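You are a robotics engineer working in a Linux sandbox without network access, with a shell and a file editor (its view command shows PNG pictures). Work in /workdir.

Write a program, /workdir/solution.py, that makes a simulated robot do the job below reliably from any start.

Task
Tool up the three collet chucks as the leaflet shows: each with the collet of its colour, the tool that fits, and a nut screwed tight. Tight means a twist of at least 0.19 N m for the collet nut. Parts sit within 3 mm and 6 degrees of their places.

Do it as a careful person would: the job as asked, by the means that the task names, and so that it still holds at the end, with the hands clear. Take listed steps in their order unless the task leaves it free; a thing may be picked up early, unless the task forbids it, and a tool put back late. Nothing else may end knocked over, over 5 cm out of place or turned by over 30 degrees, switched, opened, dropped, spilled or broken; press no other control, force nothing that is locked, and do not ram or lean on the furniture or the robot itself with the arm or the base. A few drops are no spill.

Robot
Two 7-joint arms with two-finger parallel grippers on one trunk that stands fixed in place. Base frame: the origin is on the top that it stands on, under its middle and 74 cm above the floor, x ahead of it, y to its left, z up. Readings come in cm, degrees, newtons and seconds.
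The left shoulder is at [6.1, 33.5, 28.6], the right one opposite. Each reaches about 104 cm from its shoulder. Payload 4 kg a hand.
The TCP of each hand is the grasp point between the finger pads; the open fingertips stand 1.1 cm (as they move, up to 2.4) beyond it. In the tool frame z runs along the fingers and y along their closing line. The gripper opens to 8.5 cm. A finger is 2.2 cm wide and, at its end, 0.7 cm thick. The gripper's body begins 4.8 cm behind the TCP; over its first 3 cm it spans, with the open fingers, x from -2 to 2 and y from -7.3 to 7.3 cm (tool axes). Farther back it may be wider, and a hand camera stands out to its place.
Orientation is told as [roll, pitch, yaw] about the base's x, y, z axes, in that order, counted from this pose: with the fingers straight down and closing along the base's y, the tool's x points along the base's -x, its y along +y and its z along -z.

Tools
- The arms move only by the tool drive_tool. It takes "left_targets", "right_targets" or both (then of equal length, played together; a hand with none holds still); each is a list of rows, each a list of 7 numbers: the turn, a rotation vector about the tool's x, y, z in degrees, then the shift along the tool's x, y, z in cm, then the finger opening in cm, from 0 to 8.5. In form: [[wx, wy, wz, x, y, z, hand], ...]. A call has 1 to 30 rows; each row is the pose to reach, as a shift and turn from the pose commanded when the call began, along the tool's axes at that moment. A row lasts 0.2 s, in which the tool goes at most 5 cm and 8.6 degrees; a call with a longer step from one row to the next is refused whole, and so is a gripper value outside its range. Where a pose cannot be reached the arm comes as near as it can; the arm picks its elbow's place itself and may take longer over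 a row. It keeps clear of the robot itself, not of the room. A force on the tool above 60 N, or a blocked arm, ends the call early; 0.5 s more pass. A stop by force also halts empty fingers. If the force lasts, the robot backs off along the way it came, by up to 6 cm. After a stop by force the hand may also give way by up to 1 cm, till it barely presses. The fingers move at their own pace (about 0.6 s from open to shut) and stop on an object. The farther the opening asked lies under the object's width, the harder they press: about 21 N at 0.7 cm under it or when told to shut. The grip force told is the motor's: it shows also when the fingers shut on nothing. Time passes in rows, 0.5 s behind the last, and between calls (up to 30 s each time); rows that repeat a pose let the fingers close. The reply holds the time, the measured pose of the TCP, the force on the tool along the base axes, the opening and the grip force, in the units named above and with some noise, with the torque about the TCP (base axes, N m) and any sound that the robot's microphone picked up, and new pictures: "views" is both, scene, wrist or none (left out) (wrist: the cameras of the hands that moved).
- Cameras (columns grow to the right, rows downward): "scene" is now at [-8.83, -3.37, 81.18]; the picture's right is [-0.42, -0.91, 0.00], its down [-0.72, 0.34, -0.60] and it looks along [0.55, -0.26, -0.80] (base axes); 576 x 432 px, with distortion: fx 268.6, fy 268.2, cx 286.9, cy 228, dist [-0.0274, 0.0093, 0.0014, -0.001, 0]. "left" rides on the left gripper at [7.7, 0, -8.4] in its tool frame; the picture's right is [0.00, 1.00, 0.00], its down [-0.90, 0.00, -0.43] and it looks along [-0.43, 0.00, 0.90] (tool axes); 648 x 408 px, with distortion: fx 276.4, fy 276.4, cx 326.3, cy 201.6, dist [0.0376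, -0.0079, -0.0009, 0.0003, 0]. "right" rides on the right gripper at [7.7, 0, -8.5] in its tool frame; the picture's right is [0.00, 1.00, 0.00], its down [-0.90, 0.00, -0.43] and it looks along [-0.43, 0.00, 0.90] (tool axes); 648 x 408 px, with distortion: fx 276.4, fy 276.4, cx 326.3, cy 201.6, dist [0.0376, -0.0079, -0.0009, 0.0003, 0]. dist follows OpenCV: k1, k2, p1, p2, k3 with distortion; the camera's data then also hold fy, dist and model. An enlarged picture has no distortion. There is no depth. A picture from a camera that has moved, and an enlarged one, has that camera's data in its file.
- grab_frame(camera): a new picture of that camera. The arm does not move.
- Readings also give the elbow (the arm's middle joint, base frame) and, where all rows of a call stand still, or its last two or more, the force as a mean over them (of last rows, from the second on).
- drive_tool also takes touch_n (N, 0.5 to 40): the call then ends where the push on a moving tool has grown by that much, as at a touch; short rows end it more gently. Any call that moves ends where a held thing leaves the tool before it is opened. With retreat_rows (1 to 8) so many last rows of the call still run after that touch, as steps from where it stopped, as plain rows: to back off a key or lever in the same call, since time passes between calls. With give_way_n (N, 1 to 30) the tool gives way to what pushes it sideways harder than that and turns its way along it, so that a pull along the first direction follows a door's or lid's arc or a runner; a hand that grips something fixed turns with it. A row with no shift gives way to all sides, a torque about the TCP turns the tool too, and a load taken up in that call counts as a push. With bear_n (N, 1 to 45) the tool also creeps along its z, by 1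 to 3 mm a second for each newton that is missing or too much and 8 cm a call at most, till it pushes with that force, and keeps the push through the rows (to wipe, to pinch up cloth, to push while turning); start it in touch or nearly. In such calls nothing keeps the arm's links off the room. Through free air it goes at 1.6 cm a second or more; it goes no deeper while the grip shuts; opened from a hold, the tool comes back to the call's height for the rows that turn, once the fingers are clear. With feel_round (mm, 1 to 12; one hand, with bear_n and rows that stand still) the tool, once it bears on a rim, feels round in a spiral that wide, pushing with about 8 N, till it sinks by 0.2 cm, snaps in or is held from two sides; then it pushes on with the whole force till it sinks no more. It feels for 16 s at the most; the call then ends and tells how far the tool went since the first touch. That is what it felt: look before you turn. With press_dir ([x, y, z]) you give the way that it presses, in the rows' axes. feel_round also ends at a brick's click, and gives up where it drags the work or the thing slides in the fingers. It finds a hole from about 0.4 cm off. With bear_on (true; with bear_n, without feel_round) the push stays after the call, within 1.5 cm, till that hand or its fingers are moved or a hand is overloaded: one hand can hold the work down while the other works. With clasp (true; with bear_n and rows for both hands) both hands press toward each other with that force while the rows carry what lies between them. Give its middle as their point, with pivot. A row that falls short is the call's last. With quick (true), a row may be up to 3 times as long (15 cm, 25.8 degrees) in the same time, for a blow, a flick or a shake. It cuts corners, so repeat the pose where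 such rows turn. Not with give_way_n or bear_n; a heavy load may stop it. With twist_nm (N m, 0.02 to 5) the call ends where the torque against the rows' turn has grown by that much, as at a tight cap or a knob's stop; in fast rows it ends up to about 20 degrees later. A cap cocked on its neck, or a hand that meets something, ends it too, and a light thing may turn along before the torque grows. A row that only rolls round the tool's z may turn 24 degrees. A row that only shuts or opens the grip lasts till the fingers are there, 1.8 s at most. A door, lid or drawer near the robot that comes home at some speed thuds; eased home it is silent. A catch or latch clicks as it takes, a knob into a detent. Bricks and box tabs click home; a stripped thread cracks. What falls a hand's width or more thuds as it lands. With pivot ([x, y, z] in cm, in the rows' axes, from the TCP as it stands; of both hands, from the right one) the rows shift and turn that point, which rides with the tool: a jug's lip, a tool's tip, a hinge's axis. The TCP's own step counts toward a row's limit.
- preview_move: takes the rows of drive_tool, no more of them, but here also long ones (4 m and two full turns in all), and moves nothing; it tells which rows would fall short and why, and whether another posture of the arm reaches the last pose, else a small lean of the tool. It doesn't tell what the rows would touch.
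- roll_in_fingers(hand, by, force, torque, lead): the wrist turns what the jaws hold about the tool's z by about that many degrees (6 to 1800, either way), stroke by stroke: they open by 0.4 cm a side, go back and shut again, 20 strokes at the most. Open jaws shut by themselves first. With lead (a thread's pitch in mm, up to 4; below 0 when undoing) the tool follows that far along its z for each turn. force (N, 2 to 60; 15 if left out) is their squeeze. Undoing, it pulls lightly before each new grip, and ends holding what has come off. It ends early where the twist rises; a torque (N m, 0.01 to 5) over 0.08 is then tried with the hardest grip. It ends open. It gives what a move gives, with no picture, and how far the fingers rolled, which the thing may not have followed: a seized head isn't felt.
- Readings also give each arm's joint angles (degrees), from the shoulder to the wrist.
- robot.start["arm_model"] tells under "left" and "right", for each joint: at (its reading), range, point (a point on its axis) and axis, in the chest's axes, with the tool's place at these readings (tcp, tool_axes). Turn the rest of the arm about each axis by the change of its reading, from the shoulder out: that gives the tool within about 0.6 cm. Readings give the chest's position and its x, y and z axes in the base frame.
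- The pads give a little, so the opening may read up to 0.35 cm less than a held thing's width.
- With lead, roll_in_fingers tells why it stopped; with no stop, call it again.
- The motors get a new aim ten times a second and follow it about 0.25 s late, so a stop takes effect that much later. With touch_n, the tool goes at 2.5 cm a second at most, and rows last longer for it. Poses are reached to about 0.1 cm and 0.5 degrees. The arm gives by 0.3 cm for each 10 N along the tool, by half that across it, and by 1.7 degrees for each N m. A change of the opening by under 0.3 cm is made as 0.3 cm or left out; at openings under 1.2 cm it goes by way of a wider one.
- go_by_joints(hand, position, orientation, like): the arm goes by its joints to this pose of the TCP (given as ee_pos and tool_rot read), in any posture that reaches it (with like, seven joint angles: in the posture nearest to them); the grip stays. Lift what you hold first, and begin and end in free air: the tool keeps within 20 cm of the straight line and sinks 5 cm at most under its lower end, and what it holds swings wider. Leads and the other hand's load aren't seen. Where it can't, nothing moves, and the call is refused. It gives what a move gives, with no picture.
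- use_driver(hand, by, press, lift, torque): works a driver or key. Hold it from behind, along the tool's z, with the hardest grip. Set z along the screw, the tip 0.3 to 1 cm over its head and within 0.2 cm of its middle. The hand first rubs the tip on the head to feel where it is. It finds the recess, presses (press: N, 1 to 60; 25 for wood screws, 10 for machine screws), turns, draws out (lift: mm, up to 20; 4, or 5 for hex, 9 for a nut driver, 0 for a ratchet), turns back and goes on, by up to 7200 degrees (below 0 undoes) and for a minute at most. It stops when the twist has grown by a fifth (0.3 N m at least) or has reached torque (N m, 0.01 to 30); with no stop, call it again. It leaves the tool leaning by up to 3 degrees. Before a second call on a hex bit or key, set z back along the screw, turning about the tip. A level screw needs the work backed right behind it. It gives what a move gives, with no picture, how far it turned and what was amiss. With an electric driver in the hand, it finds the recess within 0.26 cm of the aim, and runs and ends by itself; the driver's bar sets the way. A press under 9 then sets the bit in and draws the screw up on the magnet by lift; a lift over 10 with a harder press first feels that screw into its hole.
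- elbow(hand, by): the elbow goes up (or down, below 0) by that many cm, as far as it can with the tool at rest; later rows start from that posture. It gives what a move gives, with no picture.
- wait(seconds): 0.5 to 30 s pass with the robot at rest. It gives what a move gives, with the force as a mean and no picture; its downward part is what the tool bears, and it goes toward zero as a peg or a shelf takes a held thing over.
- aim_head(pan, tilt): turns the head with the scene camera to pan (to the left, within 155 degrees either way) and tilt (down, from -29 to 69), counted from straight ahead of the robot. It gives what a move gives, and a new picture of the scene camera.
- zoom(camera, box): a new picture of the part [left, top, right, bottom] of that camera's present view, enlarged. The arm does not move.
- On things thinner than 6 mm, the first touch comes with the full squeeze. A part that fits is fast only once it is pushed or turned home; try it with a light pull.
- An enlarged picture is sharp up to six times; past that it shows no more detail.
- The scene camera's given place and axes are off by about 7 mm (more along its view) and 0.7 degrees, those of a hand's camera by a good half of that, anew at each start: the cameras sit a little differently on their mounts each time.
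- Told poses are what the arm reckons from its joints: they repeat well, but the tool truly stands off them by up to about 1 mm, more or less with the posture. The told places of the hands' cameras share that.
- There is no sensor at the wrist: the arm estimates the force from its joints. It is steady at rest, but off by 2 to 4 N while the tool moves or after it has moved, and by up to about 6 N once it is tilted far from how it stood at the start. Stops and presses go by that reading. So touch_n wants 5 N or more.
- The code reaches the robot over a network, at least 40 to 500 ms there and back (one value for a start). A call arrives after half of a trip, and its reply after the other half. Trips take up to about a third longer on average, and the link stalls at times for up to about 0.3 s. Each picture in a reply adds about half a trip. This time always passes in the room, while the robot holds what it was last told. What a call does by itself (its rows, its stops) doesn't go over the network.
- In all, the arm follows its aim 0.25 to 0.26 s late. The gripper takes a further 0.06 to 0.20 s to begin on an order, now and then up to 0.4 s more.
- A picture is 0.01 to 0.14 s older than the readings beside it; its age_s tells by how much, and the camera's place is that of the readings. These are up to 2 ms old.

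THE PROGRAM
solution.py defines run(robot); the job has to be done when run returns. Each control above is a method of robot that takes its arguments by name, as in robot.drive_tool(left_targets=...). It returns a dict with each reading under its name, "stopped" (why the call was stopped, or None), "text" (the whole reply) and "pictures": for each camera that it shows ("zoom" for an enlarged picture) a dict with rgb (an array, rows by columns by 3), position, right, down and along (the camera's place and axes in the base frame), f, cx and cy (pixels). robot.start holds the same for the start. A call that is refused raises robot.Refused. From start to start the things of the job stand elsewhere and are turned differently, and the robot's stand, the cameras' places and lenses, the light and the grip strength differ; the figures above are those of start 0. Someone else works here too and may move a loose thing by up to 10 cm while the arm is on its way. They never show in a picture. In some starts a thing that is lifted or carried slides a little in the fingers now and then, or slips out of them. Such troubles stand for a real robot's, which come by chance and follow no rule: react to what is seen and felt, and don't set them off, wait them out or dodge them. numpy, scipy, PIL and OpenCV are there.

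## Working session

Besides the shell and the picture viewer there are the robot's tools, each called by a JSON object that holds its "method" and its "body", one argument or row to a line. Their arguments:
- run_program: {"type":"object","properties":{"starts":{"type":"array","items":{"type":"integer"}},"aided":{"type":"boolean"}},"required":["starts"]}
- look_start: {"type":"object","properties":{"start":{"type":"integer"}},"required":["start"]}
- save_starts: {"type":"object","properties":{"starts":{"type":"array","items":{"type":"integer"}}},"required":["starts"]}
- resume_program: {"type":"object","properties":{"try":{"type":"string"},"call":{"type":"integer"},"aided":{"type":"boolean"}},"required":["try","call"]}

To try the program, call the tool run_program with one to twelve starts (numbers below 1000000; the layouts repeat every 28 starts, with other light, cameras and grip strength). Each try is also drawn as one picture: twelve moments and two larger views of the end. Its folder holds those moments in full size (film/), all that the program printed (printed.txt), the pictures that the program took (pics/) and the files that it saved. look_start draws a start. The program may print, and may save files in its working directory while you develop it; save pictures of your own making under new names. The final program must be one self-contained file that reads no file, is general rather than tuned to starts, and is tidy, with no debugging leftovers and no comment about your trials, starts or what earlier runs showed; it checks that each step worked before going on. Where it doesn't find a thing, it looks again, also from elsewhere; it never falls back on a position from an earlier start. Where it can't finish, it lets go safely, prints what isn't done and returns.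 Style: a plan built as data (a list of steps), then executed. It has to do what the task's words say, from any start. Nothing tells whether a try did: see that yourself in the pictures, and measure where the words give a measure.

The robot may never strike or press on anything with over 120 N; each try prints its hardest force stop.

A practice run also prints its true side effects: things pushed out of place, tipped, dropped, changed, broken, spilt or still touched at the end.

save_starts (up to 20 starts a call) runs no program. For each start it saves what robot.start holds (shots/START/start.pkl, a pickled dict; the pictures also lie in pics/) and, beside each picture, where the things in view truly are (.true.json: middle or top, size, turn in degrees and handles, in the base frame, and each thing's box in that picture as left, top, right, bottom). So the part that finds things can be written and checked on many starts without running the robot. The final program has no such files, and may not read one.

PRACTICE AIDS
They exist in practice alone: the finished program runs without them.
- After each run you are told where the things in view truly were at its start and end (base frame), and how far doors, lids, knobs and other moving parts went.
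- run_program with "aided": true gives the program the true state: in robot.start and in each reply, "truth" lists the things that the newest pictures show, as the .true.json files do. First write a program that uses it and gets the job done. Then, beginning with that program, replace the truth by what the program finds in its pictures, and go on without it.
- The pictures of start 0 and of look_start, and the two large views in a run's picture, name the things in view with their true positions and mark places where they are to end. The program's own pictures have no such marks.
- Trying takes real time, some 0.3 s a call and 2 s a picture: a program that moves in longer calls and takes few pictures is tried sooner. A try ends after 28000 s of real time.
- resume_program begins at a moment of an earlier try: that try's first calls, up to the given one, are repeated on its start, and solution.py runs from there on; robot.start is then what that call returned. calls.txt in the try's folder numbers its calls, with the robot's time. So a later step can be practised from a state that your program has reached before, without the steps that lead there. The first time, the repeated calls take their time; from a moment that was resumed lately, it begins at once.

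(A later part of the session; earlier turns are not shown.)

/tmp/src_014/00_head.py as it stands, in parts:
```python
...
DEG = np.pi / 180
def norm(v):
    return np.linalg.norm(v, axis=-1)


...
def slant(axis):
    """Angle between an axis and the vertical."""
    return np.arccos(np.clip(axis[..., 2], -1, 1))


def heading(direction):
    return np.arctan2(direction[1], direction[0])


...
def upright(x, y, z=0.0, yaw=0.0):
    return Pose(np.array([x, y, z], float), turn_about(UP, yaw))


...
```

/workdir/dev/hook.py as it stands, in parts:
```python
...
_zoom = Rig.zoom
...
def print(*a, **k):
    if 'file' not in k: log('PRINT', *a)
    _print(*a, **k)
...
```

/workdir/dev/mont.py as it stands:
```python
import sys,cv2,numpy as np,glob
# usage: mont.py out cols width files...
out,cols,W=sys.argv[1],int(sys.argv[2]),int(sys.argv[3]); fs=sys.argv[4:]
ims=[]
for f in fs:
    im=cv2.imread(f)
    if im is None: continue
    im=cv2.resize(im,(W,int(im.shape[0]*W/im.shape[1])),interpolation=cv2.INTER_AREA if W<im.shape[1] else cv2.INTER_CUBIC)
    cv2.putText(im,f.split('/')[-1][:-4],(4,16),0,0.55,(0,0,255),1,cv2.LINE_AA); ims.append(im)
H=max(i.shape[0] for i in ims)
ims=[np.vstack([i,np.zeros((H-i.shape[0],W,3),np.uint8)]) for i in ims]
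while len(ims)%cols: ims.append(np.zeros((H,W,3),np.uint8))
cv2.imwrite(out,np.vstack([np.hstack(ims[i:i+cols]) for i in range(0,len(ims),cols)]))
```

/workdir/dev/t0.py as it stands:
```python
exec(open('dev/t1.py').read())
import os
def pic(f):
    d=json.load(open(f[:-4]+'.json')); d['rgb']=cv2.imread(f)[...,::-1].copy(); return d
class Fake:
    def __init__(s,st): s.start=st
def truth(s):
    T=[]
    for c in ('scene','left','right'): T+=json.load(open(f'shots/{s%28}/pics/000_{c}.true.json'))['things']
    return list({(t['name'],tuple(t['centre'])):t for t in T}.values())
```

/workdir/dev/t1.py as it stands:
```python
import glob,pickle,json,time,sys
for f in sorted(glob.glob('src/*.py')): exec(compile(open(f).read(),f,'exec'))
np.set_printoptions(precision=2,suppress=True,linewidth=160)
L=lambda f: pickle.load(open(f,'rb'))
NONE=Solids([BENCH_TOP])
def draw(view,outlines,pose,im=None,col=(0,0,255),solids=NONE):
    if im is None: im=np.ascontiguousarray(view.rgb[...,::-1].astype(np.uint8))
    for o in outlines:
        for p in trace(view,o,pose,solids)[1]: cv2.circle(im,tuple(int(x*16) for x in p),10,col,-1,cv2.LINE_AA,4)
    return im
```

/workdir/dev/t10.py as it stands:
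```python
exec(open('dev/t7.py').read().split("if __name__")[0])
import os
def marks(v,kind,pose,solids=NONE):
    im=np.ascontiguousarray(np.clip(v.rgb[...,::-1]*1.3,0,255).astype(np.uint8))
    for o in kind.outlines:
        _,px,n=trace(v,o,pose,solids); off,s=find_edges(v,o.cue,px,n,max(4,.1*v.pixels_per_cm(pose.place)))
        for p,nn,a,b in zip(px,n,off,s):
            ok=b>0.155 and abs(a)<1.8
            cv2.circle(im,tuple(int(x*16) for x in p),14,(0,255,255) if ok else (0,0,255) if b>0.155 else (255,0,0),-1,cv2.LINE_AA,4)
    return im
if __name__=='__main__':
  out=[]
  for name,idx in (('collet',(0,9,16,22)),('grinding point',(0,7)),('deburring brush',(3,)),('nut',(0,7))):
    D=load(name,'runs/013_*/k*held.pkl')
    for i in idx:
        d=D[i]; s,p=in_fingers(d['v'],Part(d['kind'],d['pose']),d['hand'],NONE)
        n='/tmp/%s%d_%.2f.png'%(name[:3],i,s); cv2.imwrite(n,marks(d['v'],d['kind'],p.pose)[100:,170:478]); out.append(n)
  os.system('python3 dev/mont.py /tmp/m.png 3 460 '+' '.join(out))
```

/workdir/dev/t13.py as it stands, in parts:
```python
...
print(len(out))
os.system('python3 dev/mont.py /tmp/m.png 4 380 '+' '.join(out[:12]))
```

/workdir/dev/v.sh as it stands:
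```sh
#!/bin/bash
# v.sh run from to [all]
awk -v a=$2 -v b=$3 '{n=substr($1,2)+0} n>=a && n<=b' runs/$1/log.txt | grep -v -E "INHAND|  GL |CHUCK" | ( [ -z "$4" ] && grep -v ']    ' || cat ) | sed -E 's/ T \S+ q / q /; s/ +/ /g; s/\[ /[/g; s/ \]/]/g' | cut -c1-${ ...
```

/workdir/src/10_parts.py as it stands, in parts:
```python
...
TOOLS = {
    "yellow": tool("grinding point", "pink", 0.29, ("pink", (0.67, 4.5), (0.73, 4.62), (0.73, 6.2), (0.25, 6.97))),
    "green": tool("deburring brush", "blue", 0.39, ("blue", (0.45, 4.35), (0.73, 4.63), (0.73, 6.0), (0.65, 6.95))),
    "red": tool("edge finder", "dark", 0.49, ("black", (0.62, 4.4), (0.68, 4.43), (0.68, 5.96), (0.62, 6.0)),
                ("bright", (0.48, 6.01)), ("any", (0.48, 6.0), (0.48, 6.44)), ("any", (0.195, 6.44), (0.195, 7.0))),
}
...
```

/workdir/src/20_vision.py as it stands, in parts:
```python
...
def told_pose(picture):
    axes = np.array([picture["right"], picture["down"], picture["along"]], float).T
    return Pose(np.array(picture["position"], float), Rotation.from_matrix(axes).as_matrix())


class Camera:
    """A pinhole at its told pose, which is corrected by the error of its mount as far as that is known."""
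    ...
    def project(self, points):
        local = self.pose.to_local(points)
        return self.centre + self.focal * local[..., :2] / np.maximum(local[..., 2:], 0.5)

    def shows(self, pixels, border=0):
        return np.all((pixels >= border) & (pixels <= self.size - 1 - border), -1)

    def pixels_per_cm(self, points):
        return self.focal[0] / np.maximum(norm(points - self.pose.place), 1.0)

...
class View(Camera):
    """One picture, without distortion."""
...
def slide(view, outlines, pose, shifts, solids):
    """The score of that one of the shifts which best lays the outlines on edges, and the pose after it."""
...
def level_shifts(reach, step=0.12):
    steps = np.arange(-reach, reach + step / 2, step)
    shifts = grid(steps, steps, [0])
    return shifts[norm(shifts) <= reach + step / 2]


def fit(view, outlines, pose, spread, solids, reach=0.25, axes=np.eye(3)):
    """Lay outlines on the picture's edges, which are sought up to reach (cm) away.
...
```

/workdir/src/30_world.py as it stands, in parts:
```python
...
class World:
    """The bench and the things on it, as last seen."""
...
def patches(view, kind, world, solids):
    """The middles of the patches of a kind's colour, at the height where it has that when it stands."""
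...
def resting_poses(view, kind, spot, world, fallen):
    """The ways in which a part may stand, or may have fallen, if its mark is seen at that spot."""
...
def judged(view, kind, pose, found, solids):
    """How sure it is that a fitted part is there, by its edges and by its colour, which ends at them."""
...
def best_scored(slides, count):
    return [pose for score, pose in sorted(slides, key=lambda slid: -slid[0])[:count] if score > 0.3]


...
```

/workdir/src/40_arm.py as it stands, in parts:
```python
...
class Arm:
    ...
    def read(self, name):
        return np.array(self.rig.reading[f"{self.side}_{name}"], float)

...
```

{"method": "run_program", "body": {
  "starts": [2,3,4,5,6,7,8,10,11,12,15,23],
  "aided": true
}}

```text
start 2: the program ran to its end; ended at 810 s after 218 calls; force stops 0; side effects: none; picture: runs/015_start2/film.png
truly, at the start (base frame, cm): yellow collet middle [47.7, -23.9, 1.7], turned 99.0 degrees; grinding point middle [20.0, -7.0, 3.9], turned 0.0 degrees; green collet middle [39.6, -28.1, 1.7], turned 131.0 degrees; deburring brush middle [25.5, -7.0, 3.9], turned 0.0 degrees; red collet middle [31.4, -1.8, 1.7], turned 179.0 degrees; edge finder middle [14.5, -7.0, 3.9], turned 0.0 degrees; collet nut middle [71.3, 1.7, 1.0], turned 43.0 degrees; collet nut middle [58.1, -2.6, 1.0], turned -162.0 degrees; collet nut middle [91.5, -11.1, 1.0], turned 79.0 degrees; leaflet middle [42.2, 13.1, 13.3], turned 3.0 degrees
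truly, at the end (base frame, cm): yellow collet middle [38.5, -10.0, 8.9], turned 156.0 degrees; grinding point middle [38.4, -10.0, 10.1], turned -15.0 degrees; green collet middle [48.0, -10.0, 8.9], turned 157.0 degrees; deburring brush middle [48.0, -10.0, 10.1], turned -29.0 degrees; red collet middle [57.5, -10.0, 8.9], turned 163.0 degrees; edge finder middle [57.5, -10.0, 10.1], turned -45.0 degrees; collet nut middle [38.5, -10.0, 9.6], turned 65.0 degrees; collet nut middle [57.5, -10.0, 9.6], turned -116.0 degrees; collet nut middle [48.0, -10.0, 9.6], turned -143.0 degrees
All three chucks are tooled up.

start 3: the program ran to its end; ended at 838 s after 245 calls; force stops 0; side effects: none; picture: runs/015_start3/film.png
truly, at the start (base frame, cm): yellow collet middle [45.8, -3.1, 1.7], turned 133.0 degrees; grinding point middle [30.0, -7.0, 3.9], turned 0.0 degrees; green collet middle [21.2, -21.0, 1.7], turned -11.0 degrees; deburring brush middle [35.5, -7.0, 3.9], turned 0.0 degrees; red collet middle [36.1, 0.2, 1.7], turned -84.0 degrees; edge finder middle [24.5, -7.0, 3.9], turned 0.0 degrees; collet nut middle [76.2, -28.2, 1.0], turned 68.0 degrees; collet nut middle [91.1, -10.3, 1.0], turned -67.0 degrees; collet nut middle [56.9, -0.7, 1.0], turned 28.0 degrees; leaflet middle [63.9, 23.4, 13.3], turned 11.0 degrees
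truly, at the end (base frame, cm): yellow collet middle [48.5, -10.0, 8.9], turned 117.0 degrees; grinding point middle [48.5, -10.0, 10.1], turned -15.0 degrees; green collet middle [58.0, -10.0, 8.9], turned -69.0 degrees; deburring brush middle [58.0, -10.0, 10.1], turned -14.0 degrees; red collet middle [67.4, -10.0, 8.9], turned -95.0 degrees; edge finder middle [67.5, -10.0, 10.1], turned -30.0 degrees; collet nut middle [48.5, -10.0, 9.6], turned 105.0 degrees; collet nut middle [67.5, -10.0, 9.6], turned 29.0 degrees; collet nut middle [58.0, -10.0, 9.6], turned -27.0 degrees
All three chucks are tooled up.

start 4: the program ran to its end; ended at 865 s after 239 calls; force stops 0; side effects: none; picture: runs/015_start4/film.png
truly, at the start (base frame, cm): yellow collet middle [39.7, 3.1, 1.7], turned 147.0 degrees; grinding point middle [30.0, -7.0, 3.9], turned 0.0 degrees; green collet middle [56.5, -0.3, 1.7], turned 22.0 degrees; deburring brush middle [35.5, -7.0, 3.9], turned 0.0 degrees; red collet middle [22.6, 3.5, 1.7], turned -71.0 degrees; edge finder middle [24.5, -7.0, 3.9], turned 0.0 degrees; collet nut middle [85.5, -8.9, 1.0], turned -24.0 degrees; collet nut middle [83.5, 2.9, 1.0], turned -38.0 degrees; collet nut middle [63.5, 1.6, 1.0], turned -177.0 degrees; leaflet middle [44.4, 21.7, 13.3], turned 10.0 degrees
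truly, at the end (base frame, cm): yellow collet middle [48.5, -10.0, 8.9], turned -173.0 degrees; grinding point middle [48.4, -10.0, 10.1], turned -15.0 degrees; green collet middle [58.0, -10.0, 8.9], turned -52.0 degrees; deburring brush middle [58.0, -10.1, 10.1], turned -14.0 degrees; red collet middle [67.5, -10.1, 8.9], turned -125.0 degrees; edge finder middle [67.5, -10.1, 10.1], turned -30.0 degrees; collet nut middle [58.0, -10.0, 9.6], turned -22.0 degrees; collet nut middle [67.5, -10.0, 9.6], turned -42.0 degrees; collet nut middle [48.5, -10.0, 9.6], turned 125.0 degrees
All three chucks are tooled up.

start 5: the program ran to its end; ended at 925 s after 246 calls; force stops 0; side effects: none; picture: runs/015_start5/film.png
truly, at the start (base frame, cm): yellow collet middle [32.8, 7.8, 1.7], turned 32.0 degrees; grinding point middle [30.0, -7.0, 3.9], turned 0.0 degrees; green collet middle [51.7, -19.5, 1.7], turned -16.0 degrees; deburring brush middle [35.5, -7.0, 3.9], turned 0.0 degrees; red collet middle [52.1, -2.2, 1.7], turned 160.0 degrees; edge finder middle [24.5, -7.0, 3.9], turned 0.0 degrees; collet nut middle [59.1, -22.1, 1.0], turned -157.0 degrees; collet nut middle [80.6, -2.5, 1.0], turned 69.0 degrees; collet nut middle [90.2, 5.6, 1.0], turned -165.0 degrees; leaflet middle [55.5, 26.0, 13.3], turned -12.0 degrees
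truly, at the end (base frame, cm): yellow collet middle [48.4, -10.0, 8.9], turned -7.0 degrees; grinding point middle [48.5, -10.0, 10.1], turned -15.0 degrees; green collet middle [58.0, -10.0, 8.9], turned 54.0 degrees; deburring brush middle [58.0, -10.0, 10.1], turned -15.0 degrees; red collet middle [67.5, -10.1, 8.9], turned 81.0 degrees; edge finder middle [67.5, -10.1, 10.1], turned -30.0 degrees; collet nut middle [48.5, -10.0, 9.6], turned -126.0 degrees; collet nut middle [58.0, -10.0, 9.6], turned 91.0 degrees; collet nut middle [67.5, -10.0, 9.6], turned -162.0 degrees
put the red collet into the red chuck: the red collet is out of reach
All three chucks are tooled up.

start 6: the program ran to its end; ended at 823 s after 233 calls; force stops 0; side effects: none; picture: runs/015_start6/film.png
truly, at the start (base frame, cm): yellow collet middle [47.0, -24.5, 1.7], turned 52.0 degrees; grinding point middle [30.0, -7.0, 3.9], turned 0.0 degrees; green collet middle [49.1, 1.4, 1.7], turned -56.0 degrees; deburring brush middle [35.5, -7.0, 3.9], turned 0.0 degrees; red collet middle [45.2, -32.3, 1.7], turned 6.0 degrees; edge finder middle [24.5, -7.0, 3.9], turned 0.0 degrees; collet nut middle [58.1, 1.9, 1.0], turned -23.0 degrees; collet nut middle [68.4, -25.9, 1.0], turned -50.0 degrees; collet nut middle [85.6, -10.0, 1.0], turned 116.0 degrees; leaflet middle [50.5, 22.7, 13.3], turned 14.0 degrees
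truly, at the end (base frame, cm): yellow collet middle [48.5, -10.0, 8.9], turned 109.0 degrees; grinding point middle [48.5, -10.0, 10.1], turned -15.0 degrees; green collet middle [58.0, -10.0, 8.9], turned -91.0 degrees; deburring brush middle [58.0, -10.0, 10.1], turned -15.0 degrees; red collet middle [67.5, -10.0, 8.9], turned 38.0 degrees; edge finder middle [67.5, -10.0, 10.1], turned -30.0 degrees; collet nut middle [58.0, -10.0, 9.6], turned -53.0 degrees; collet nut middle [48.5, -10.0, 9.6], turned -47.0 degrees; collet nut middle [67.5, -10.0, 9.6], turned 121.0 degrees
All three chucks are tooled up.

start 7: the program ran to its end; ended at 831 s after 232 calls; force stops 0; side effects: none; picture: runs/015_start7/film.png
truly, at the start (base frame, cm): yellow collet middle [58.6, -3.5, 1.7], turned -107.0 degrees; grinding point middle [20.0, -7.0, 3.9], turned 0.0 degrees; green collet middle [33.4, -0.1, 1.7], turned 89.0 degrees; deburring brush middle [25.5, -7.0, 3.9], turned 0.0 degrees; red collet middle [6.4, -12.0, 1.7], turned 135.0 degrees; edge finder middle [14.5, -7.0, 3.9], turned 0.0 degrees; collet nut middle [71.2, -12.1, 1.0], turned -99.0 degrees; collet nut middle [70.0, 0.2, 1.0], turned -89.0 degrees; collet nut middle [81.4, -24.7, 1.0], turned -72.0 degrees; leaflet middle [44.9, 17.4, 13.3], turned 8.0 degrees
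truly, at the end (base frame, cm): yellow collet middle [38.5, -10.0, 8.9], turned -98.0 degrees; grinding point middle [38.5, -10.0, 10.1], turned 15.0 degrees; green collet middle [48.0, -10.0, 8.9], turned 163.0 degrees; deburring brush middle [47.9, -10.0, 10.1], turned 1.0 degrees; red collet middle [57.5, -10.0, 8.9], turned 179.0 degrees; edge finder middle [57.5, -10.0, 10.1], turned 29.0 degrees; collet nut middle [38.5, -10.0, 9.6], turned -67.0 degrees; collet nut middle [48.0, -10.0, 9.6], turned -107.0 degrees; collet nut middle [57.5, -10.0, 9.6], turned -39.0 degrees
All three chucks are tooled up.

start 8: the program ran to its end; ended at 735 s after 325 calls; force stops 0; side effects: none; picture: runs/015_start8/film.png
truly, at the start (base frame, cm): yellow collet middle [58.7, 3.5, 1.7], turned -27.0 degrees; grinding point middle [30.0, -7.0, 3.9], turned 0.0 degrees; green collet middle [53.9, -21.8, 1.7], turned -137.0 degrees; deburring brush middle [35.5, -7.0, 3.9], turned 0.0 degrees; red collet middle [44.2, -22.1, 1.7], turned 172.0 degrees; edge finder middle [24.5, -7.0, 3.9], turned 0.0 degrees; collet nut middle [65.4, -27.7, 1.0], turned 139.0 degrees; collet nut middle [81.6, -5.8, 1.0], turned 142.0 degrees; collet nut middle [76.1, -33.8, 1.0], turned 40.0 degrees; leaflet middle [70.8, 22.4, 13.3], turned -2.0 degrees
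truly, at the end (base frame, cm): yellow collet middle [48.5, -10.0, 8.9], turned -53.0 degrees; grinding point middle [48.5, -10.0, 10.1], turned -15.0 degrees; green collet middle [58.0, -10.0, 8.9], turned -117.0 degrees; deburring brush middle [57.9, -10.0, 10.1], turned -15.0 degrees; red collet middle [67.5, -10.0, 8.9], turned -132.0 degrees; edge finder middle [22.3, 2.2, 0.7], turned -50.0 degrees; collet nut middle [58.0, -10.0, 9.6], turned -121.0 degrees; collet nut middle [81.6, -5.8, 1.0], turned 142.0 degrees; collet nut middle [48.5, -10.0, 9.6], turned 68.0 degrees
put the edge finder into the red chuck: the edge finder slipped out of the fingers
put the edge finder into the red chuck: the edge finder slipped out of the fingers
put the edge finder into the red chuck: the edge finder is out of reach
put the edge finder into the red chuck: the edge finder is out of reach
put the edge finder into the red chuck: the edge finder is out of reach
Not done: put the edge finder into the red chuck; set a nut on the red chuck; screw the nut of the red chuck tight

start 10: the program ran to its end; ended at 809 s after 228 calls; force stops 0; side effects: none; picture: runs/015_start10/film.png
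truly, at the start (base frame, cm): yellow collet middle [50.4, 1.2, 1.7], turned -52.0 degrees; grinding point middle [30.0, -7.0, 3.9], turned 0.0 degrees; green collet middle [13.5, 1.1, 1.7], turned -109.0 degrees; deburring brush middle [35.5, -7.0, 3.9], turned 0.0 degrees; red collet middle [37.6, -19.8, 1.7], turned 108.0 degrees; edge finder middle [24.5, -7.0, 3.9], turned 0.0 degrees; collet nut middle [73.2, -27.7, 1.0], turned 17.0 degrees; collet nut middle [80.7, -34.7, 1.0], turned 156.0 degrees; collet nut middle [91.2, -11.5, 1.0], turned -158.0 degrees; leaflet middle [69.1, 16.6, 13.3], turned 3.0 degrees
truly, at the end (base frame, cm): yellow collet middle [48.5, -10.0, 8.9], turned -85.0 degrees; grinding point middle [48.5, -9.9, 10.1], turned -15.0 degrees; green collet middle [58.0, -10.0, 8.9], turned -81.0 degrees; deburring brush middle [58.1, -10.0, 10.1], turned -14.0 degrees; red collet middle [67.5, -10.0, 8.9], turned -170.0 degrees; edge finder middle [67.5, -10.0, 10.1], turned -45.0 degrees; collet nut middle [48.5, -10.0, 9.6], turned 49.0 degrees; collet nut middle [58.0, -10.0, 9.6], turned 174.0 degrees; collet nut middle [67.5, -10.0, 9.6], turned -154.0 degrees
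All three chucks are tooled up.

start 11: the program ran to its end; ended at 899 s after 261 calls; force stops 0; side effects: none; picture: runs/015_start11/film.png
truly, at the start (base frame, cm): yellow collet middle [32.6, 7.3, 1.7], turned -151.0 degrees; grinding point middle [23.0, 20.0, 3.9], turned -90.0 degrees; green collet middle [4.7, 14.0, 1.7], turned -27.0 degrees; deburring brush middle [23.0, 14.5, 3.9], turned -90.0 degrees; red collet middle [20.6, 33.9, 1.7], turned -63.0 degrees; edge finder middle [23.0, 25.5, 3.9], turned -90.0 degrees; collet nut middle [10.0, -13.7, 1.0], turned 158.0 degrees; collet nut middle [31.9, -14.9, 1.0], turned -5.0 degrees; leaflet middle [52.3, -3.1, 13.3], turned -102.0 degrees
truly, at the end (base frame, cm): yellow collet middle [19.9, 1.5, 8.9], turned -83.0 degrees; grinding point middle [19.9, 1.5, 10.1], turned -105.0 degrees; green collet middle [20.0, -8.0, 8.9], turned 37.0 degrees; deburring brush middle [19.9, -8.0, 10.1], turned -91.0 degrees; red collet middle [19.9, -17.5, 8.9], turned 37.0 degrees; edge finder middle [19.9, -17.6, 10.1], turned -90.0 degrees; collet nut middle [20.0, -8.0, 9.6], turned 147.0 degrees; collet nut middle [20.0, -17.5, 9.6], turned 73.0 degrees; collet nut middle [20.0, 1.5, 9.6], turned 26.0 degrees
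All three chucks are tooled up.

start 12: the program ran to its end; ended at 886 s after 250 calls; force stops 0; side effects: none; picture: runs/015_start12/film.png
truly, at the start (base frame, cm): yellow collet middle [24.4, 6.1, 1.7], turned 6.0 degrees; grinding point middle [30.0, -7.0, 3.9], turned 0.0 degrees; green collet middle [43.7, -28.8, 1.7], turned -22.0 degrees; deburring brush middle [35.5, -7.0, 3.9], turned 0.0 degrees; red collet middle [31.0, 2.7, 1.7], turned 146.0 degrees; edge finder middle [24.5, -7.0, 3.9], turned 0.0 degrees; collet nut middle [62.3, -19.6, 1.0], turned 58.0 degrees; collet nut middle [99.4, -5.5, 1.0], turned 0.0 degrees; collet nut middle [51.1, -19.4, 1.0], turned 174.0 degrees; leaflet middle [59.2, 19.4, 13.3], turned -2.0 degrees
truly, at the end (base frame, cm): yellow collet middle [48.5, -10.0, 8.9], turned 8.0 degrees; grinding point middle [48.5, -10.0, 10.1], turned -15.0 degrees; green collet middle [57.9, -10.0, 8.9], turned 3.0 degrees; deburring brush middle [57.9, -10.0, 10.1], turned -10.0 degrees; red collet middle [67.5, -10.0, 8.9], turned -68.0 degrees; edge finder middle [67.5, -10.0, 10.1], turned -30.0 degrees; collet nut middle [48.5, -10.0, 9.6], turned 124.0 degrees; collet nut middle [67.5, -10.0, 9.6], turned 82.0 degrees; collet nut middle [58.0, -10.0, 9.6], turned -90.0 degrees
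put the red collet into the red chuck: the red collet slipped out of the fingers
All three chucks are tooled up.

start 15: the program ran to its end; ended at 928 s after 235 calls; force stops 0; side effects: none; picture: runs/015_start15/film.png
truly, at the start (base frame, cm): yellow collet middle [30.8, 13.1, 1.7], turned 30.0 degrees; grinding point middle [23.0, 35.0, 3.9], turned -90.0 degrees; green collet middle [31.6, 44.5, 1.7], turned 8.0 degrees; deburring brush middle [23.0, 29.5, 3.9], turned -90.0 degrees; red collet middle [31.9, 36.3, 1.7], turned -153.0 degrees; edge finder middle [23.0, 40.5, 3.9], turned -90.0 degrees; collet nut middle [10.8, -8.3, 1.0], turned 109.0 degrees; collet nut middle [22.7, -14.7, 1.0], turned -156.0 degrees; collet nut middle [16.2, -41.4, 1.0], turned 8.0 degrees; leaflet middle [54.4, 10.9, 13.3], turned -102.0 degrees
truly, at the end (base frame, cm): yellow collet middle [20.1, 16.5, 8.9], turned 35.0 degrees; grinding point middle [20.1, 16.5, 10.1], turned -90.0 degrees; green collet middle [20.0, 7.0, 8.9], turned -77.0 degrees; deburring brush middle [20.1, 7.0, 10.1], turned -90.0 degrees; red collet middle [20.0, -2.5, 8.9], turned 128.0 degrees; edge finder middle [20.0, -2.5, 10.1], turned -60.0 degrees; collet nut middle [20.0, 7.0, 9.6], turned 127.0 degrees; collet nut middle [20.0, 16.5, 9.6], turned -105.0 degrees; collet nut middle [20.0, -2.5, 9.6], turned -134.0 degrees
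All three chucks are tooled up.

start 23: the program ran to its end; ended at 1036 s after 373 calls; force stops 0; side effects: none; picture: runs/015_start23/film.png
truly, at the start (base frame, cm): yellow collet middle [4.6, 8.5, 1.7], turned 168.0 degrees; grinding point middle [23.0, 30.0, 3.9], turned -90.0 degrees; green collet middle [31.8, 12.2, 1.7], turned -114.0 degrees; deburring brush middle [23.0, 24.5, 3.9], turned -90.0 degrees; red collet middle [28.5, 7.1, 1.7], turned 155.0 degrees; edge finder middle [23.0, 35.5, 3.9], turned -90.0 degrees; collet nut middle [31.0, -13.5, 1.0], turned -171.0 degrees; collet nut middle [26.5, -28.9, 1.0], turned 80.0 degrees; collet nut middle [15.1, -20.2, 1.0], turned -159.0 degrees; leaflet middle [49.2, -0.6, 13.3], turned -92.0 degrees
truly, at the end (base frame, cm): yellow collet middle [20.0, 11.5, 8.9], turned 174.0 degrees; grinding point middle [20.0, 11.5, 10.1], turned -91.0 degrees; green collet middle [20.0, 2.0, 8.9], turned -81.0 degrees; deburring brush middle [20.0, 2.0, 10.1], turned -93.0 degrees; red collet middle [20.0, -7.4, 8.9], turned 82.0 degrees; edge finder middle [20.0, -7.4, 10.1], turned -100.0 degrees; collet nut middle [20.0, -7.5, 9.6], turned -108.0 degrees; collet nut middle [20.0, 11.5, 9.6], turned 83.0 degrees; collet nut middle [20.0, 2.0, 9.6], turned 176.0 degrees
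put the red collet into the red chuck: the red collet slipped out of the fingers
put the edge finder into the red chuck: the edge finder slipped out of the fingers
set a nut on the yellow chuck: the nut slipped out of the fingers
All three chucks are tooled up.
```

```bash
cd /workdir; grep -n PRINT runs/015_start8/log.txt | cut -c1-120; W=260 dev/v.sh 015_start8 118 230 | grep -v -E "INSPECT scene|SURVEY" | sed -E "s/'nut \[[^']*', //" | head -50; echo; grep -n PRINT runs/015_start5/log.txt | cut -c1-120;  W=200 dev/v.sh 015_start5 66 100 | grep -v -E "INSPECT scene|SURVEY" | head -20
```

```text
259:[136 268s] PRINT put the edge finder into the red chuck: the edge finder slipped out of the fingers
291:[165 303s] PRINT put the edge finder into the red chuck: the edge finder slipped out of the fingers
302:[191 308s] PRINT put the edge finder into the red chuck: the edge finder is out of reach
311:[224 308s] PRINT put the edge finder into the red chuck: the edge finder is out of reach
320:[261 308s] PRINT put the edge finder into the red chuck: the edge finder is out of reach
441:[325 735s] PRINT Not done: put the edge finder into the red chuck; set a nut on the red chuck; screw the nut of the 
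[120 240s] AT cost 1.1 cpu 0.0
[121 240s] HELD deburring brush [58.03 -10.17 16.61] sl0.6 ERR [0.03 -0.07 0.01] tilt 1 in hand [0. -0.12 6.98] [-0. 0.01 -1.] sure 0.71
[123 242s] HELD deburring brush [58. -9.99 14.7] sl0.8 ERR [0. 0.01 0.] tilt 1 in hand [0.04 -0.1 6.97] [-0. 0.01 -1.] sure 0.69
[127 253s] INSPECT right green deburring brush [57.95 -10.05 10.05] sl0.2 ERR [0.05 -0.05 -0.05] tilt 0 sure 0.70
[127 253s] STEP 10 put the edge finder into the red chuck
[127 253s] PLAN edge finder [23.84 -7.04 5.3] sl0.0 ERR [-0.66 -0.04 1.4] tilt 0 right cost 1.3 tilt 0 cpu 0.4
[128 257s] AT cost 1.3 cpu 0.0
[129 257s] LOOK True edge finder [24.47 -7.05 3.9] sl0.0 ERR [-0.03 -0.05 0.] tilt 0 sure 0.91
[129 257s] PLAN edge finder [24.47 -7.05 3.9] sl0.0 ERR [-0.03 -0.05 0.] tilt 0 right cost 1.2 tilt 0 cpu 0.4
[130 258s] AT cost 1.2 cpu 0.0
[131 258s] LOOK True edge finder [24.47 -7.02 3.9] sl0.0 ERR [-0.03 -0.02 0.] tilt 0 sure 0.90
[135 266s] GRIP True edge finder [24.47 -7.02 3.9] sl0.0 ERR [-0.03 -0.02 0.] tilt 0 sure 0.92 [0.11 -0. 7.09]
[136 268s] PRINT put the edge finder into the red chuck: the edge finder slipped out of the fingers
[153 274s] SCAN scene ['edge finder [23.87 -7.07 5.3] sl0.0 ERR [-0.63 0.03 1.4] tilt 0'] missing [] cpu 4.5
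[153 274s] PLAN edge finder [23.87 -7.07 5.3] sl0.0 ERR [-0.63 0.03 1.4] tilt 0 right cost 2.0 tilt 0 cpu 0.5
[156 288s] AT cost 2.0 cpu 0.0
[157 288s] LOOK True edge finder [24.5 -7.11 3.9] sl0.0 ERR [0. -0.01 0.] tilt 0 sure 0.90
[157 288s] PLAN edge finder [24.5 -7.11 3.9] sl0.0 ERR [0. -0.01 0.] tilt 0 right cost 1.2 tilt 0 cpu 0.4
[158 289s] AT cost 1.2 cpu 0.0
[159 289s] LOOK True edge finder [24.48 -7.12 3.9] sl0.0 ERR [-0.02 -0.02 0.] tilt 0 sure 0.90
[163 298s] GRIP True edge finder [24.48 -7.12 3.9] sl0.0 ERR [-0.02 -0.02 0.] tilt 0 sure 0.92 [-0. -0. 7.06]
[165 303s] PRINT put the edge finder into the red chuck: the edge finder slipped out of the fingers
[191 308s] SCAN scene ['edge finder [122.31 41.95 0.53] sl83.7 ERR [100.01 39.75 -0.17] tilt 87'] missing [] cpu 6.9
[191 308s] PRINT put the edge finder into the red chuck: the edge finder is out of reach
[224 308s] SCAN scene ['edge finder [67.96 -26.58 0.64] sl87.6 ERR [45.66 -28.78 -0.06] tilt 87'] missing [] cpu 9.4
[224 308s] PRINT put the edge finder into the red chuck: the edge finder is out of reach

130:[70 176s] PRINT put the red collet into the red chuck: the red collet is out of reach
458:[246 925s] PRINT All three chucks are tooled up.
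[66 167s] HELD green collet [57.89 -9.95 11.62] sl0.6 ERR [-0.11 0.05 0.02] tilt 0 in hand [-0.04 -0.07 4.05] [-0.01 0. -1.] sure 0.74
[70 176s] INSPECT left green green collet [57.92 -9.97 8.97] sl0.1 ERR [-0.08 0.03 0.07] tilt 0 sure 0.98
[70 176s] STEP 7 put the red collet into the red chuck
[70 176s] PRINT put the red collet into the red chuck: the red collet is out of reach
[83 181s] SCAN scene ['deburring brush [35.52 -7.06 3.88] sl0.0 ERR [0.02 -0.06 -0.02] tilt 0', 'edge finder [25.25 -7.27 5.3] sl180.0 ERR [0.75 -0.27 1.4] tilt 0'] missing ['red collet'] cpu 1.1
[84 193s] AT cost 0.4 cpu 0.0
[85 193s] SCAN right ['edge finder [25.25 -7.27 5.3] sl180.0 ERR [0.75 -0.27 1.4] tilt 0', 'red collet [52.1 -2.23 1.7] sl0.0 ERR [-0. -0.03 0.] tilt 0'] missing [] cpu 0.1
[85 193s] PLAN red collet [52.1 -2.23 1.7] sl0.0 ERR [-0. -0.03 0.] tilt 0 right cost 2.4 tilt 0 cpu 1.1
[87 202s] AT cost 2.4 cpu 0.0
[88 202s] LOOK True red collet [52.16 -2.29 1.7] sl0.0 ERR [0.06 -0.09 0.] tilt 0 sure 0.98
[92 212s] GRIP True red collet [52.16 -2.29 1.7] sl0.0 ERR [0.06 -0.09 0.] tilt 0 sure 0.90 [0.03 0. 4.2]
[95 221s] AT cost 2.5 cpu 0.0
[96 221s] HELD red collet [67.59 -9.86 13.72] sl0.3 ERR [-0.01 0.04 0.12] tilt 0 in hand [0.07 -0.09 4.17] [-0. 0. -1.] sure 0.77
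[98 224s] HELD red collet [67.42 -10. 11.68] sl0.4 ERR [0.02 0.1 0.08] tilt 0 in hand [0.1 -0.05 4.14] [-0.01 0. -1.] sure 0.78
```

```bash
cd /workdir && cat > dev/find.py <<'EOF'
exec(open('dev/t0.py').read())
# find.py run lo hi x y z : crops of the pictures numbered lo..hi that show the point
run,lo,hi=sys.argv[1],int(sys.argv[2]),int(sys.argv[3]); p=np.array(sys.argv[4:7],float); out=[]
for f in sorted(glob.glob(f'runs/{run}/pics/*.png')):
    n=int(os.path.basename(f).split('_')[0])
    if not lo<=n<=hi: continue
    d=pic(f); v=Camera(d,told_pose(d),np.zeros(6)); c=v.project(p)
    if not v.shows(c,10): continue
    h=int(7*v.pixels_per_cm(p)); c=c.astype(int); im=cv2.copyMakeBorder(d['rgb'][...,::-1],h,h,h,h,cv2.BORDER_CONSTANT)[c[1]:c[1]+2*h,c[0]:c[0]+2*h]
    o=f'/tmp/{run[4:]}_{n}_{v.pixels_per_cm(p):.0f}.png'; cv2.imwrite(o,im); out.append(o)
print(' '.join(out))
EOF
tail -3 runs/015_start8/calls.txt; ls runs/015_start8/pics/*.png | sed -n '60,200p' | xargs -n1 basename | tr '\n' ' ' | cut -c1-900; echo
A=$(python3 dev/find.py 015_start8 225 270 22.3 2.2 0.7); B=$(python3 dev/find.py 015_start8 225 330 67.96 -26.58 0.6); C=$(python3 dev/find.py 015_start8 225 270 122.3 42 0.6); echo $A; echo $B; echo $C
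```

```text
323 731.2 s drive_tool
324 731.3 s zoom
325 734.8 s go_by_joints
164_zoom.png 165_zoom.png 166_zoom.png 167_zoom.png 168_zoom.png 169_zoom.png 170_zoom.png 171_zoom.png 172_zoom.png 173_zoom.png 174_zoom.png 175_zoom.png 176_zoom.png 177_zoom.png 178_zoom.png 183_zoom.png 185_zoom.png 188_zoom.png 195_zoom.png 196_zoom.png 197_zoom.png 198_zoom.png 199_zoom.png 200_zoom.png 201_zoom.png 202_zoom.png 203_zoom.png 204_zoom.png 205_zoom.png 206_zoom.png 207_zoom.png 208_zoom.png 209_zoom.png 210_zoom.png 212_zoom.png 213_zoom.png 214_zoom.png 215_zoom.png 216_zoom.png 217_zoom.png 218_zoom.png 219_zoom.png 220_zoom.png 221_zoom.png 222_zoom.png 223_zoom.png 224_zoom.png 225_zoom.png 226_zoom.png 227_zoom.png 228_zoom.png 229_zoom.png 230_zoom.png 231_zoom.png 232_zoom.png 233_zoom.png 234_zoom.png 235_zoom.png 236_zoom.png 237_zoom.png 238_zoom.png 239_zoom.png 240_zoom.png 241_zoom.png 242_zoom.png 243_zoom.png 244_zoom.png 245_zoom.png 246_zoom.png 247

/tmp/start8_225_12.png /tmp/start8_226_12.png /tmp/start8_229_12.png /tmp/start8_230_12.png /tmp/start8_236_22.png /tmp/start8_237_22.png /tmp/start8_247_22.png /tmp/start8_259_12.png /tmp/start8_260_12.png /tmp/start8_263_12.png /tmp/start8_264_12.png /tmp/start8_270_22.png
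/tmp/start8_227_9.png /tmp/start8_228_9.png /tmp/start8_231_9.png /tmp/start8_232_9.png /tmp/start8_235_16.png /tmp/start8_238_16.png /tmp/start8_239_16.png /tmp/start8_240_16.png /tmp/start8_241_16.png /tmp/start8_242_16.png /tmp/start8_253_16.png /tmp/start8_254_16.png /tmp/start8_255_16.png /tmp/start8_256_16.png /tmp/start8_261_9.png /tmp/start8_262_9.png /tmp/start8_265_9.png /tmp/start8_266_9.png /tmp/start8_269_16.png /tmp/start8_272_16.png /tmp/start8_273_16.png /tmp/start8_280_16.png /tmp/start8_282_16.png /tmp/start8_285_16.png /tmp/start8_287_16.png
/tmp/start8_244_12.png /tmp/start8_257_6.png
```

```bash
cd /workdir && python3 dev/mont.py /tmp/m.png 4 360 /tmp/start8_{225_12,236_22,237_22,247_22,227_9,235_16,253_16,244_12}.png
```

```text
(no output)
```

View /tmp/m.png

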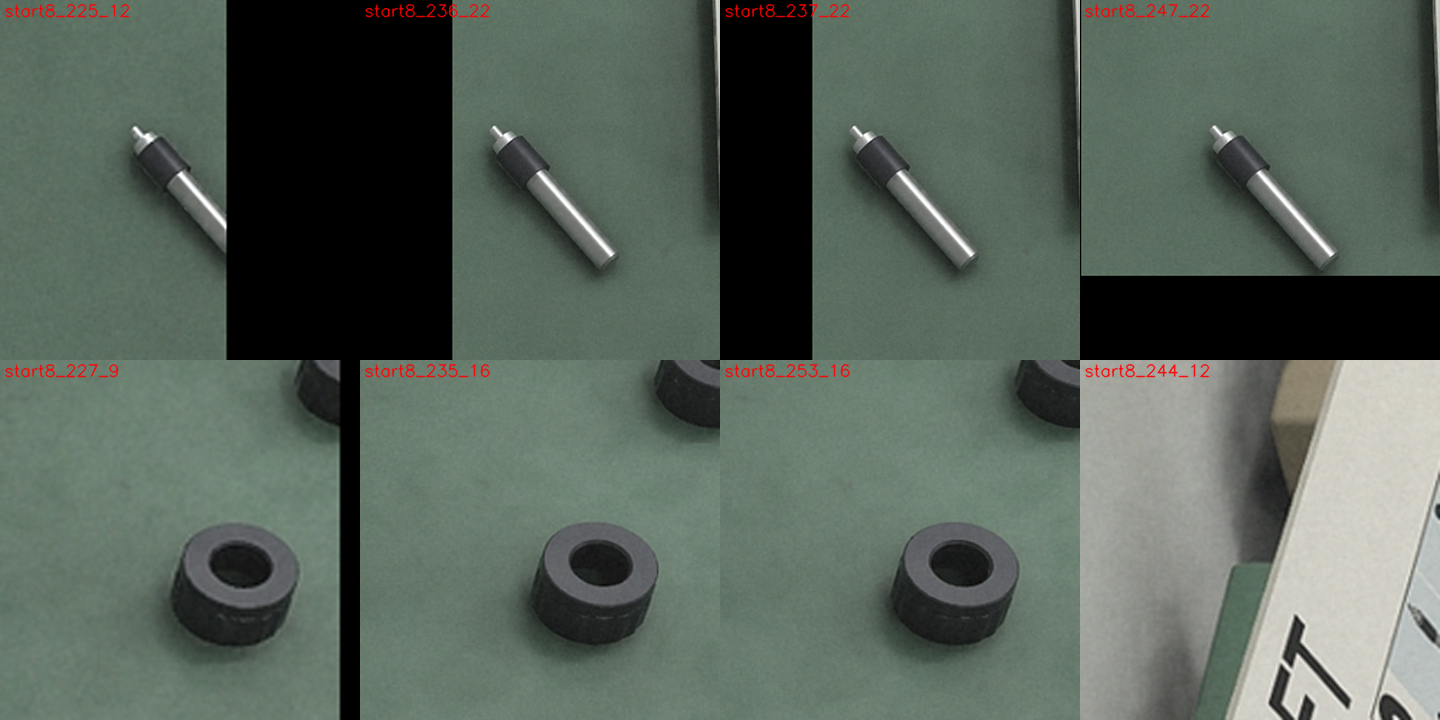

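```bash
cd /workdir && cat >> dev/t0.py <<'EOF'
exec('def marks'+open('dev/t10.py').read().split('def marks')[1].split('if __name__')[0])
def std_world():
    w=World(); w.bench=upright(58,0); w.bench_size=np.array([140.,130]); w.block=upright(58,-10); w.stand=upright(30,-10); w.leaflet=upright(70,13); w.doubt=.8; return w
def crop(v,im,p,cm=6):
    h=int(cm*v.pixels_per_cm(p)); c=v.project(p).astype(int); return cv2.copyMakeBorder(im,h,h,h,h,cv2.BORDER_CONSTANT)[c[1]:c[1]+2*h,c[0]:c[0]+2*h]
EOF
cat > dev/t17.py <<'EOF'
exec(open('dev/t0.py').read())
e=L(sorted(glob.glob('runs/015_start8/k*'))[0])['errs']['scene']; w=std_world(); k=TOOLS['red']; out=[]
for n in (236,247):
    v=View(pic(f'runs/015_start8/pics/{n}_zoom.png'),e)
    for sp in patches(v,k,w,NONE):
        if norm(sp-[20,3,5])>8: continue
        sl=[slide(v,k.outlines,p,level_shifts(k.radius,.2),NONE) for p in resting_poses(v,k,sp,w,True)]
        print(sp,[(round(s,2),round(heading(p.axis)/DEG)) for s,p in sorted(sl,key=lambda s:-s[0])[:5]])
        for i,p in enumerate(best_scored(sl,4)):
            p=slide(v,k.outlines,p,level_shifts(.25),NONE)[1]; q,f=fit(v,k.outlines,p,[1,1,.1,.06,.06,.2],NONE); g=judged(v,k,q,f,NONE); print(np.round(f,2),g.sure,g.part.middle,slant(q.axis)/DEG)
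            o=f'/tmp/{n}_{i}.png'; cv2.imwrite(o,crop(v,marks(v,k,q),g.part.middle,4.5)); out.append(o)
os.system('python3 dev/mont.py /tmp/m.png 4 380 '+' '.join(out[:4]))
EOF
python3 dev/t17.py
```

```text
[18.   0.7  5.4] [(np.float64(1.09), -140), (np.float64(1.09), -120), (np.float64(1.07), 40), (np.float64(1.03), -40), (np.float64(0.96), -100)]
[0.3  0.44 0.38 0.52 0.4 ] 0.2678260869565217 [22.04  2.    0.67] 88.82441813145462
[0.34 0.23 0.45 0.42 0.54] 0.30428571428571427 [21.4   2.71  0.68] 89.18723092603943
[0.33 0.09 0.21 0.45 0.45] 0.2837376460017969 [18.62 -0.77  0.63] 87.31946663668978
[0.16 0.05 0.91 0.26 0.  ] 0.15942028985507245 [18.18  1.66  0.65] 87.81377459608348
[21.28  3.01  5.4 ] [(np.float64(2.0), -140), (np.float64(1.78), -120), (np.float64(1.67), -160), (np.float64(1.32), -100), (np.float64(1.24), 40)]
[0.7  0.06 0.8  0.65 0.42] 0.7 [24.73  4.1   0.68] 88.9905318688387
[0.43 0.33 0.9  0.6  0.51] 0.42857142857142855 [24.3   4.55  0.65] 87.76996848226256
[0.29 0.07 0.88 0.68 0.41] 0.2857142857142857 [24.93  3.81  0.67] 88.69185968669278
[0.27 0.04 0.4  0.55 0.38] 0.24234693877551017 [23.32  5.17  0.66] 88.32261145585841
[23.67 -3.86  5.4 ] [(np.float64(0.88), -120), (np.float64(0.83), -140), (np.float64(0.82), -160), (np.float64(0.78), 180), (np.float64(0.71), 0)]
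[0.25 0.   0.5  0.34 0.  ] 0.21785714285714283 [26.45 -1.99  0.6 ] 86.34852371651607
[0.13 0.03 0.25 0.16 0.  ] 0.09853541416566625 [26.75 -3.18  0.62] 86.87753219760097
[0.14 0.19 0.27 0.21 0.  ] 0.11036106750392463 [26.9  -4.09  0.62] 86.88055215399153
[0.   0.45 0.17 0.23 0.  ] -0.0775751483366356 [27.89 -4.97  0.65] 87.733311829293
[18.6  1.3  5.4] [(np.float64(1.22), -120), (np.float64(1.14), -140), (np.float64(1.02), -100), (np.float64(1.0), 40), (np.float64(0.88), 20)]
[0.29 0.2  0.49 0.44 0.52] 0.2520408163265306 [21.56  2.68  0.64] 87.8007230946313
[0.34 0.43 0.35 0.43 0.54] 0.30428571428571427 [22.14  2.09  0.56] 85.04460306021872
[0.24 0.07 0.26 0.4  0.35] 0.20154440154440154 [21.14  3.58  0.64] 87.83944823732547
[0.29 0.31 0.26 0.42 0.44] 0.2114412416111339 [19.29 -0.43  0.64] 87.73360478319186
[21.35  3.    5.4 ] [(np.float64(1.98), -140), (np.float64(1.71), -120), (np.float64(1.66), -160), (np.float64(1.38), -100), (np.float64(1.18), 180)]
[0.71 0.04 0.82 0.65 0.41] 0.7142857142857143 [24.73  4.11  0.69] 89.26219294951792
[0.5  0.06 0.8  0.6  0.41] 0.5 [24.08  4.72  0.63] 87.2253205129101
[0.34 0.06 0.88 0.64 0.4 ] 0.34285714285714286 [24.9   3.85  0.67] 88.66636357770226
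[0.37 0.01 0.44 0.6  0.38] 0.33959183673469384 [23.19  5.19  0.64] 87.79391527785329
[23.36 -3.86  5.4 ] [(np.float64(0.9), -120), (np.float64(0.83), 180), (np.float64(0.83), -160), (np.float64(0.82), -140), (np.float64(0.7), 0)]
[0.22 0.   0.5  0.38 0.  ] 0.19607142857142856 [24.44 -1.99  0.62] 87.09423553160788
[0.   0.45 0.15 0.24 0.  ] -0.09467940397144103 [27.33 -4.97  0.65] 87.92012189293263
[0.11 0.17 0.29 0.21 0.  ] 0.08923076923076921 [27.02 -4.07  0.63] 87.19996588321399
[0.11 0.01 0.28 0.16 0.  ] 0.08881632653061224 [27.59 -2.92  0.61] 86.51139635515148
```

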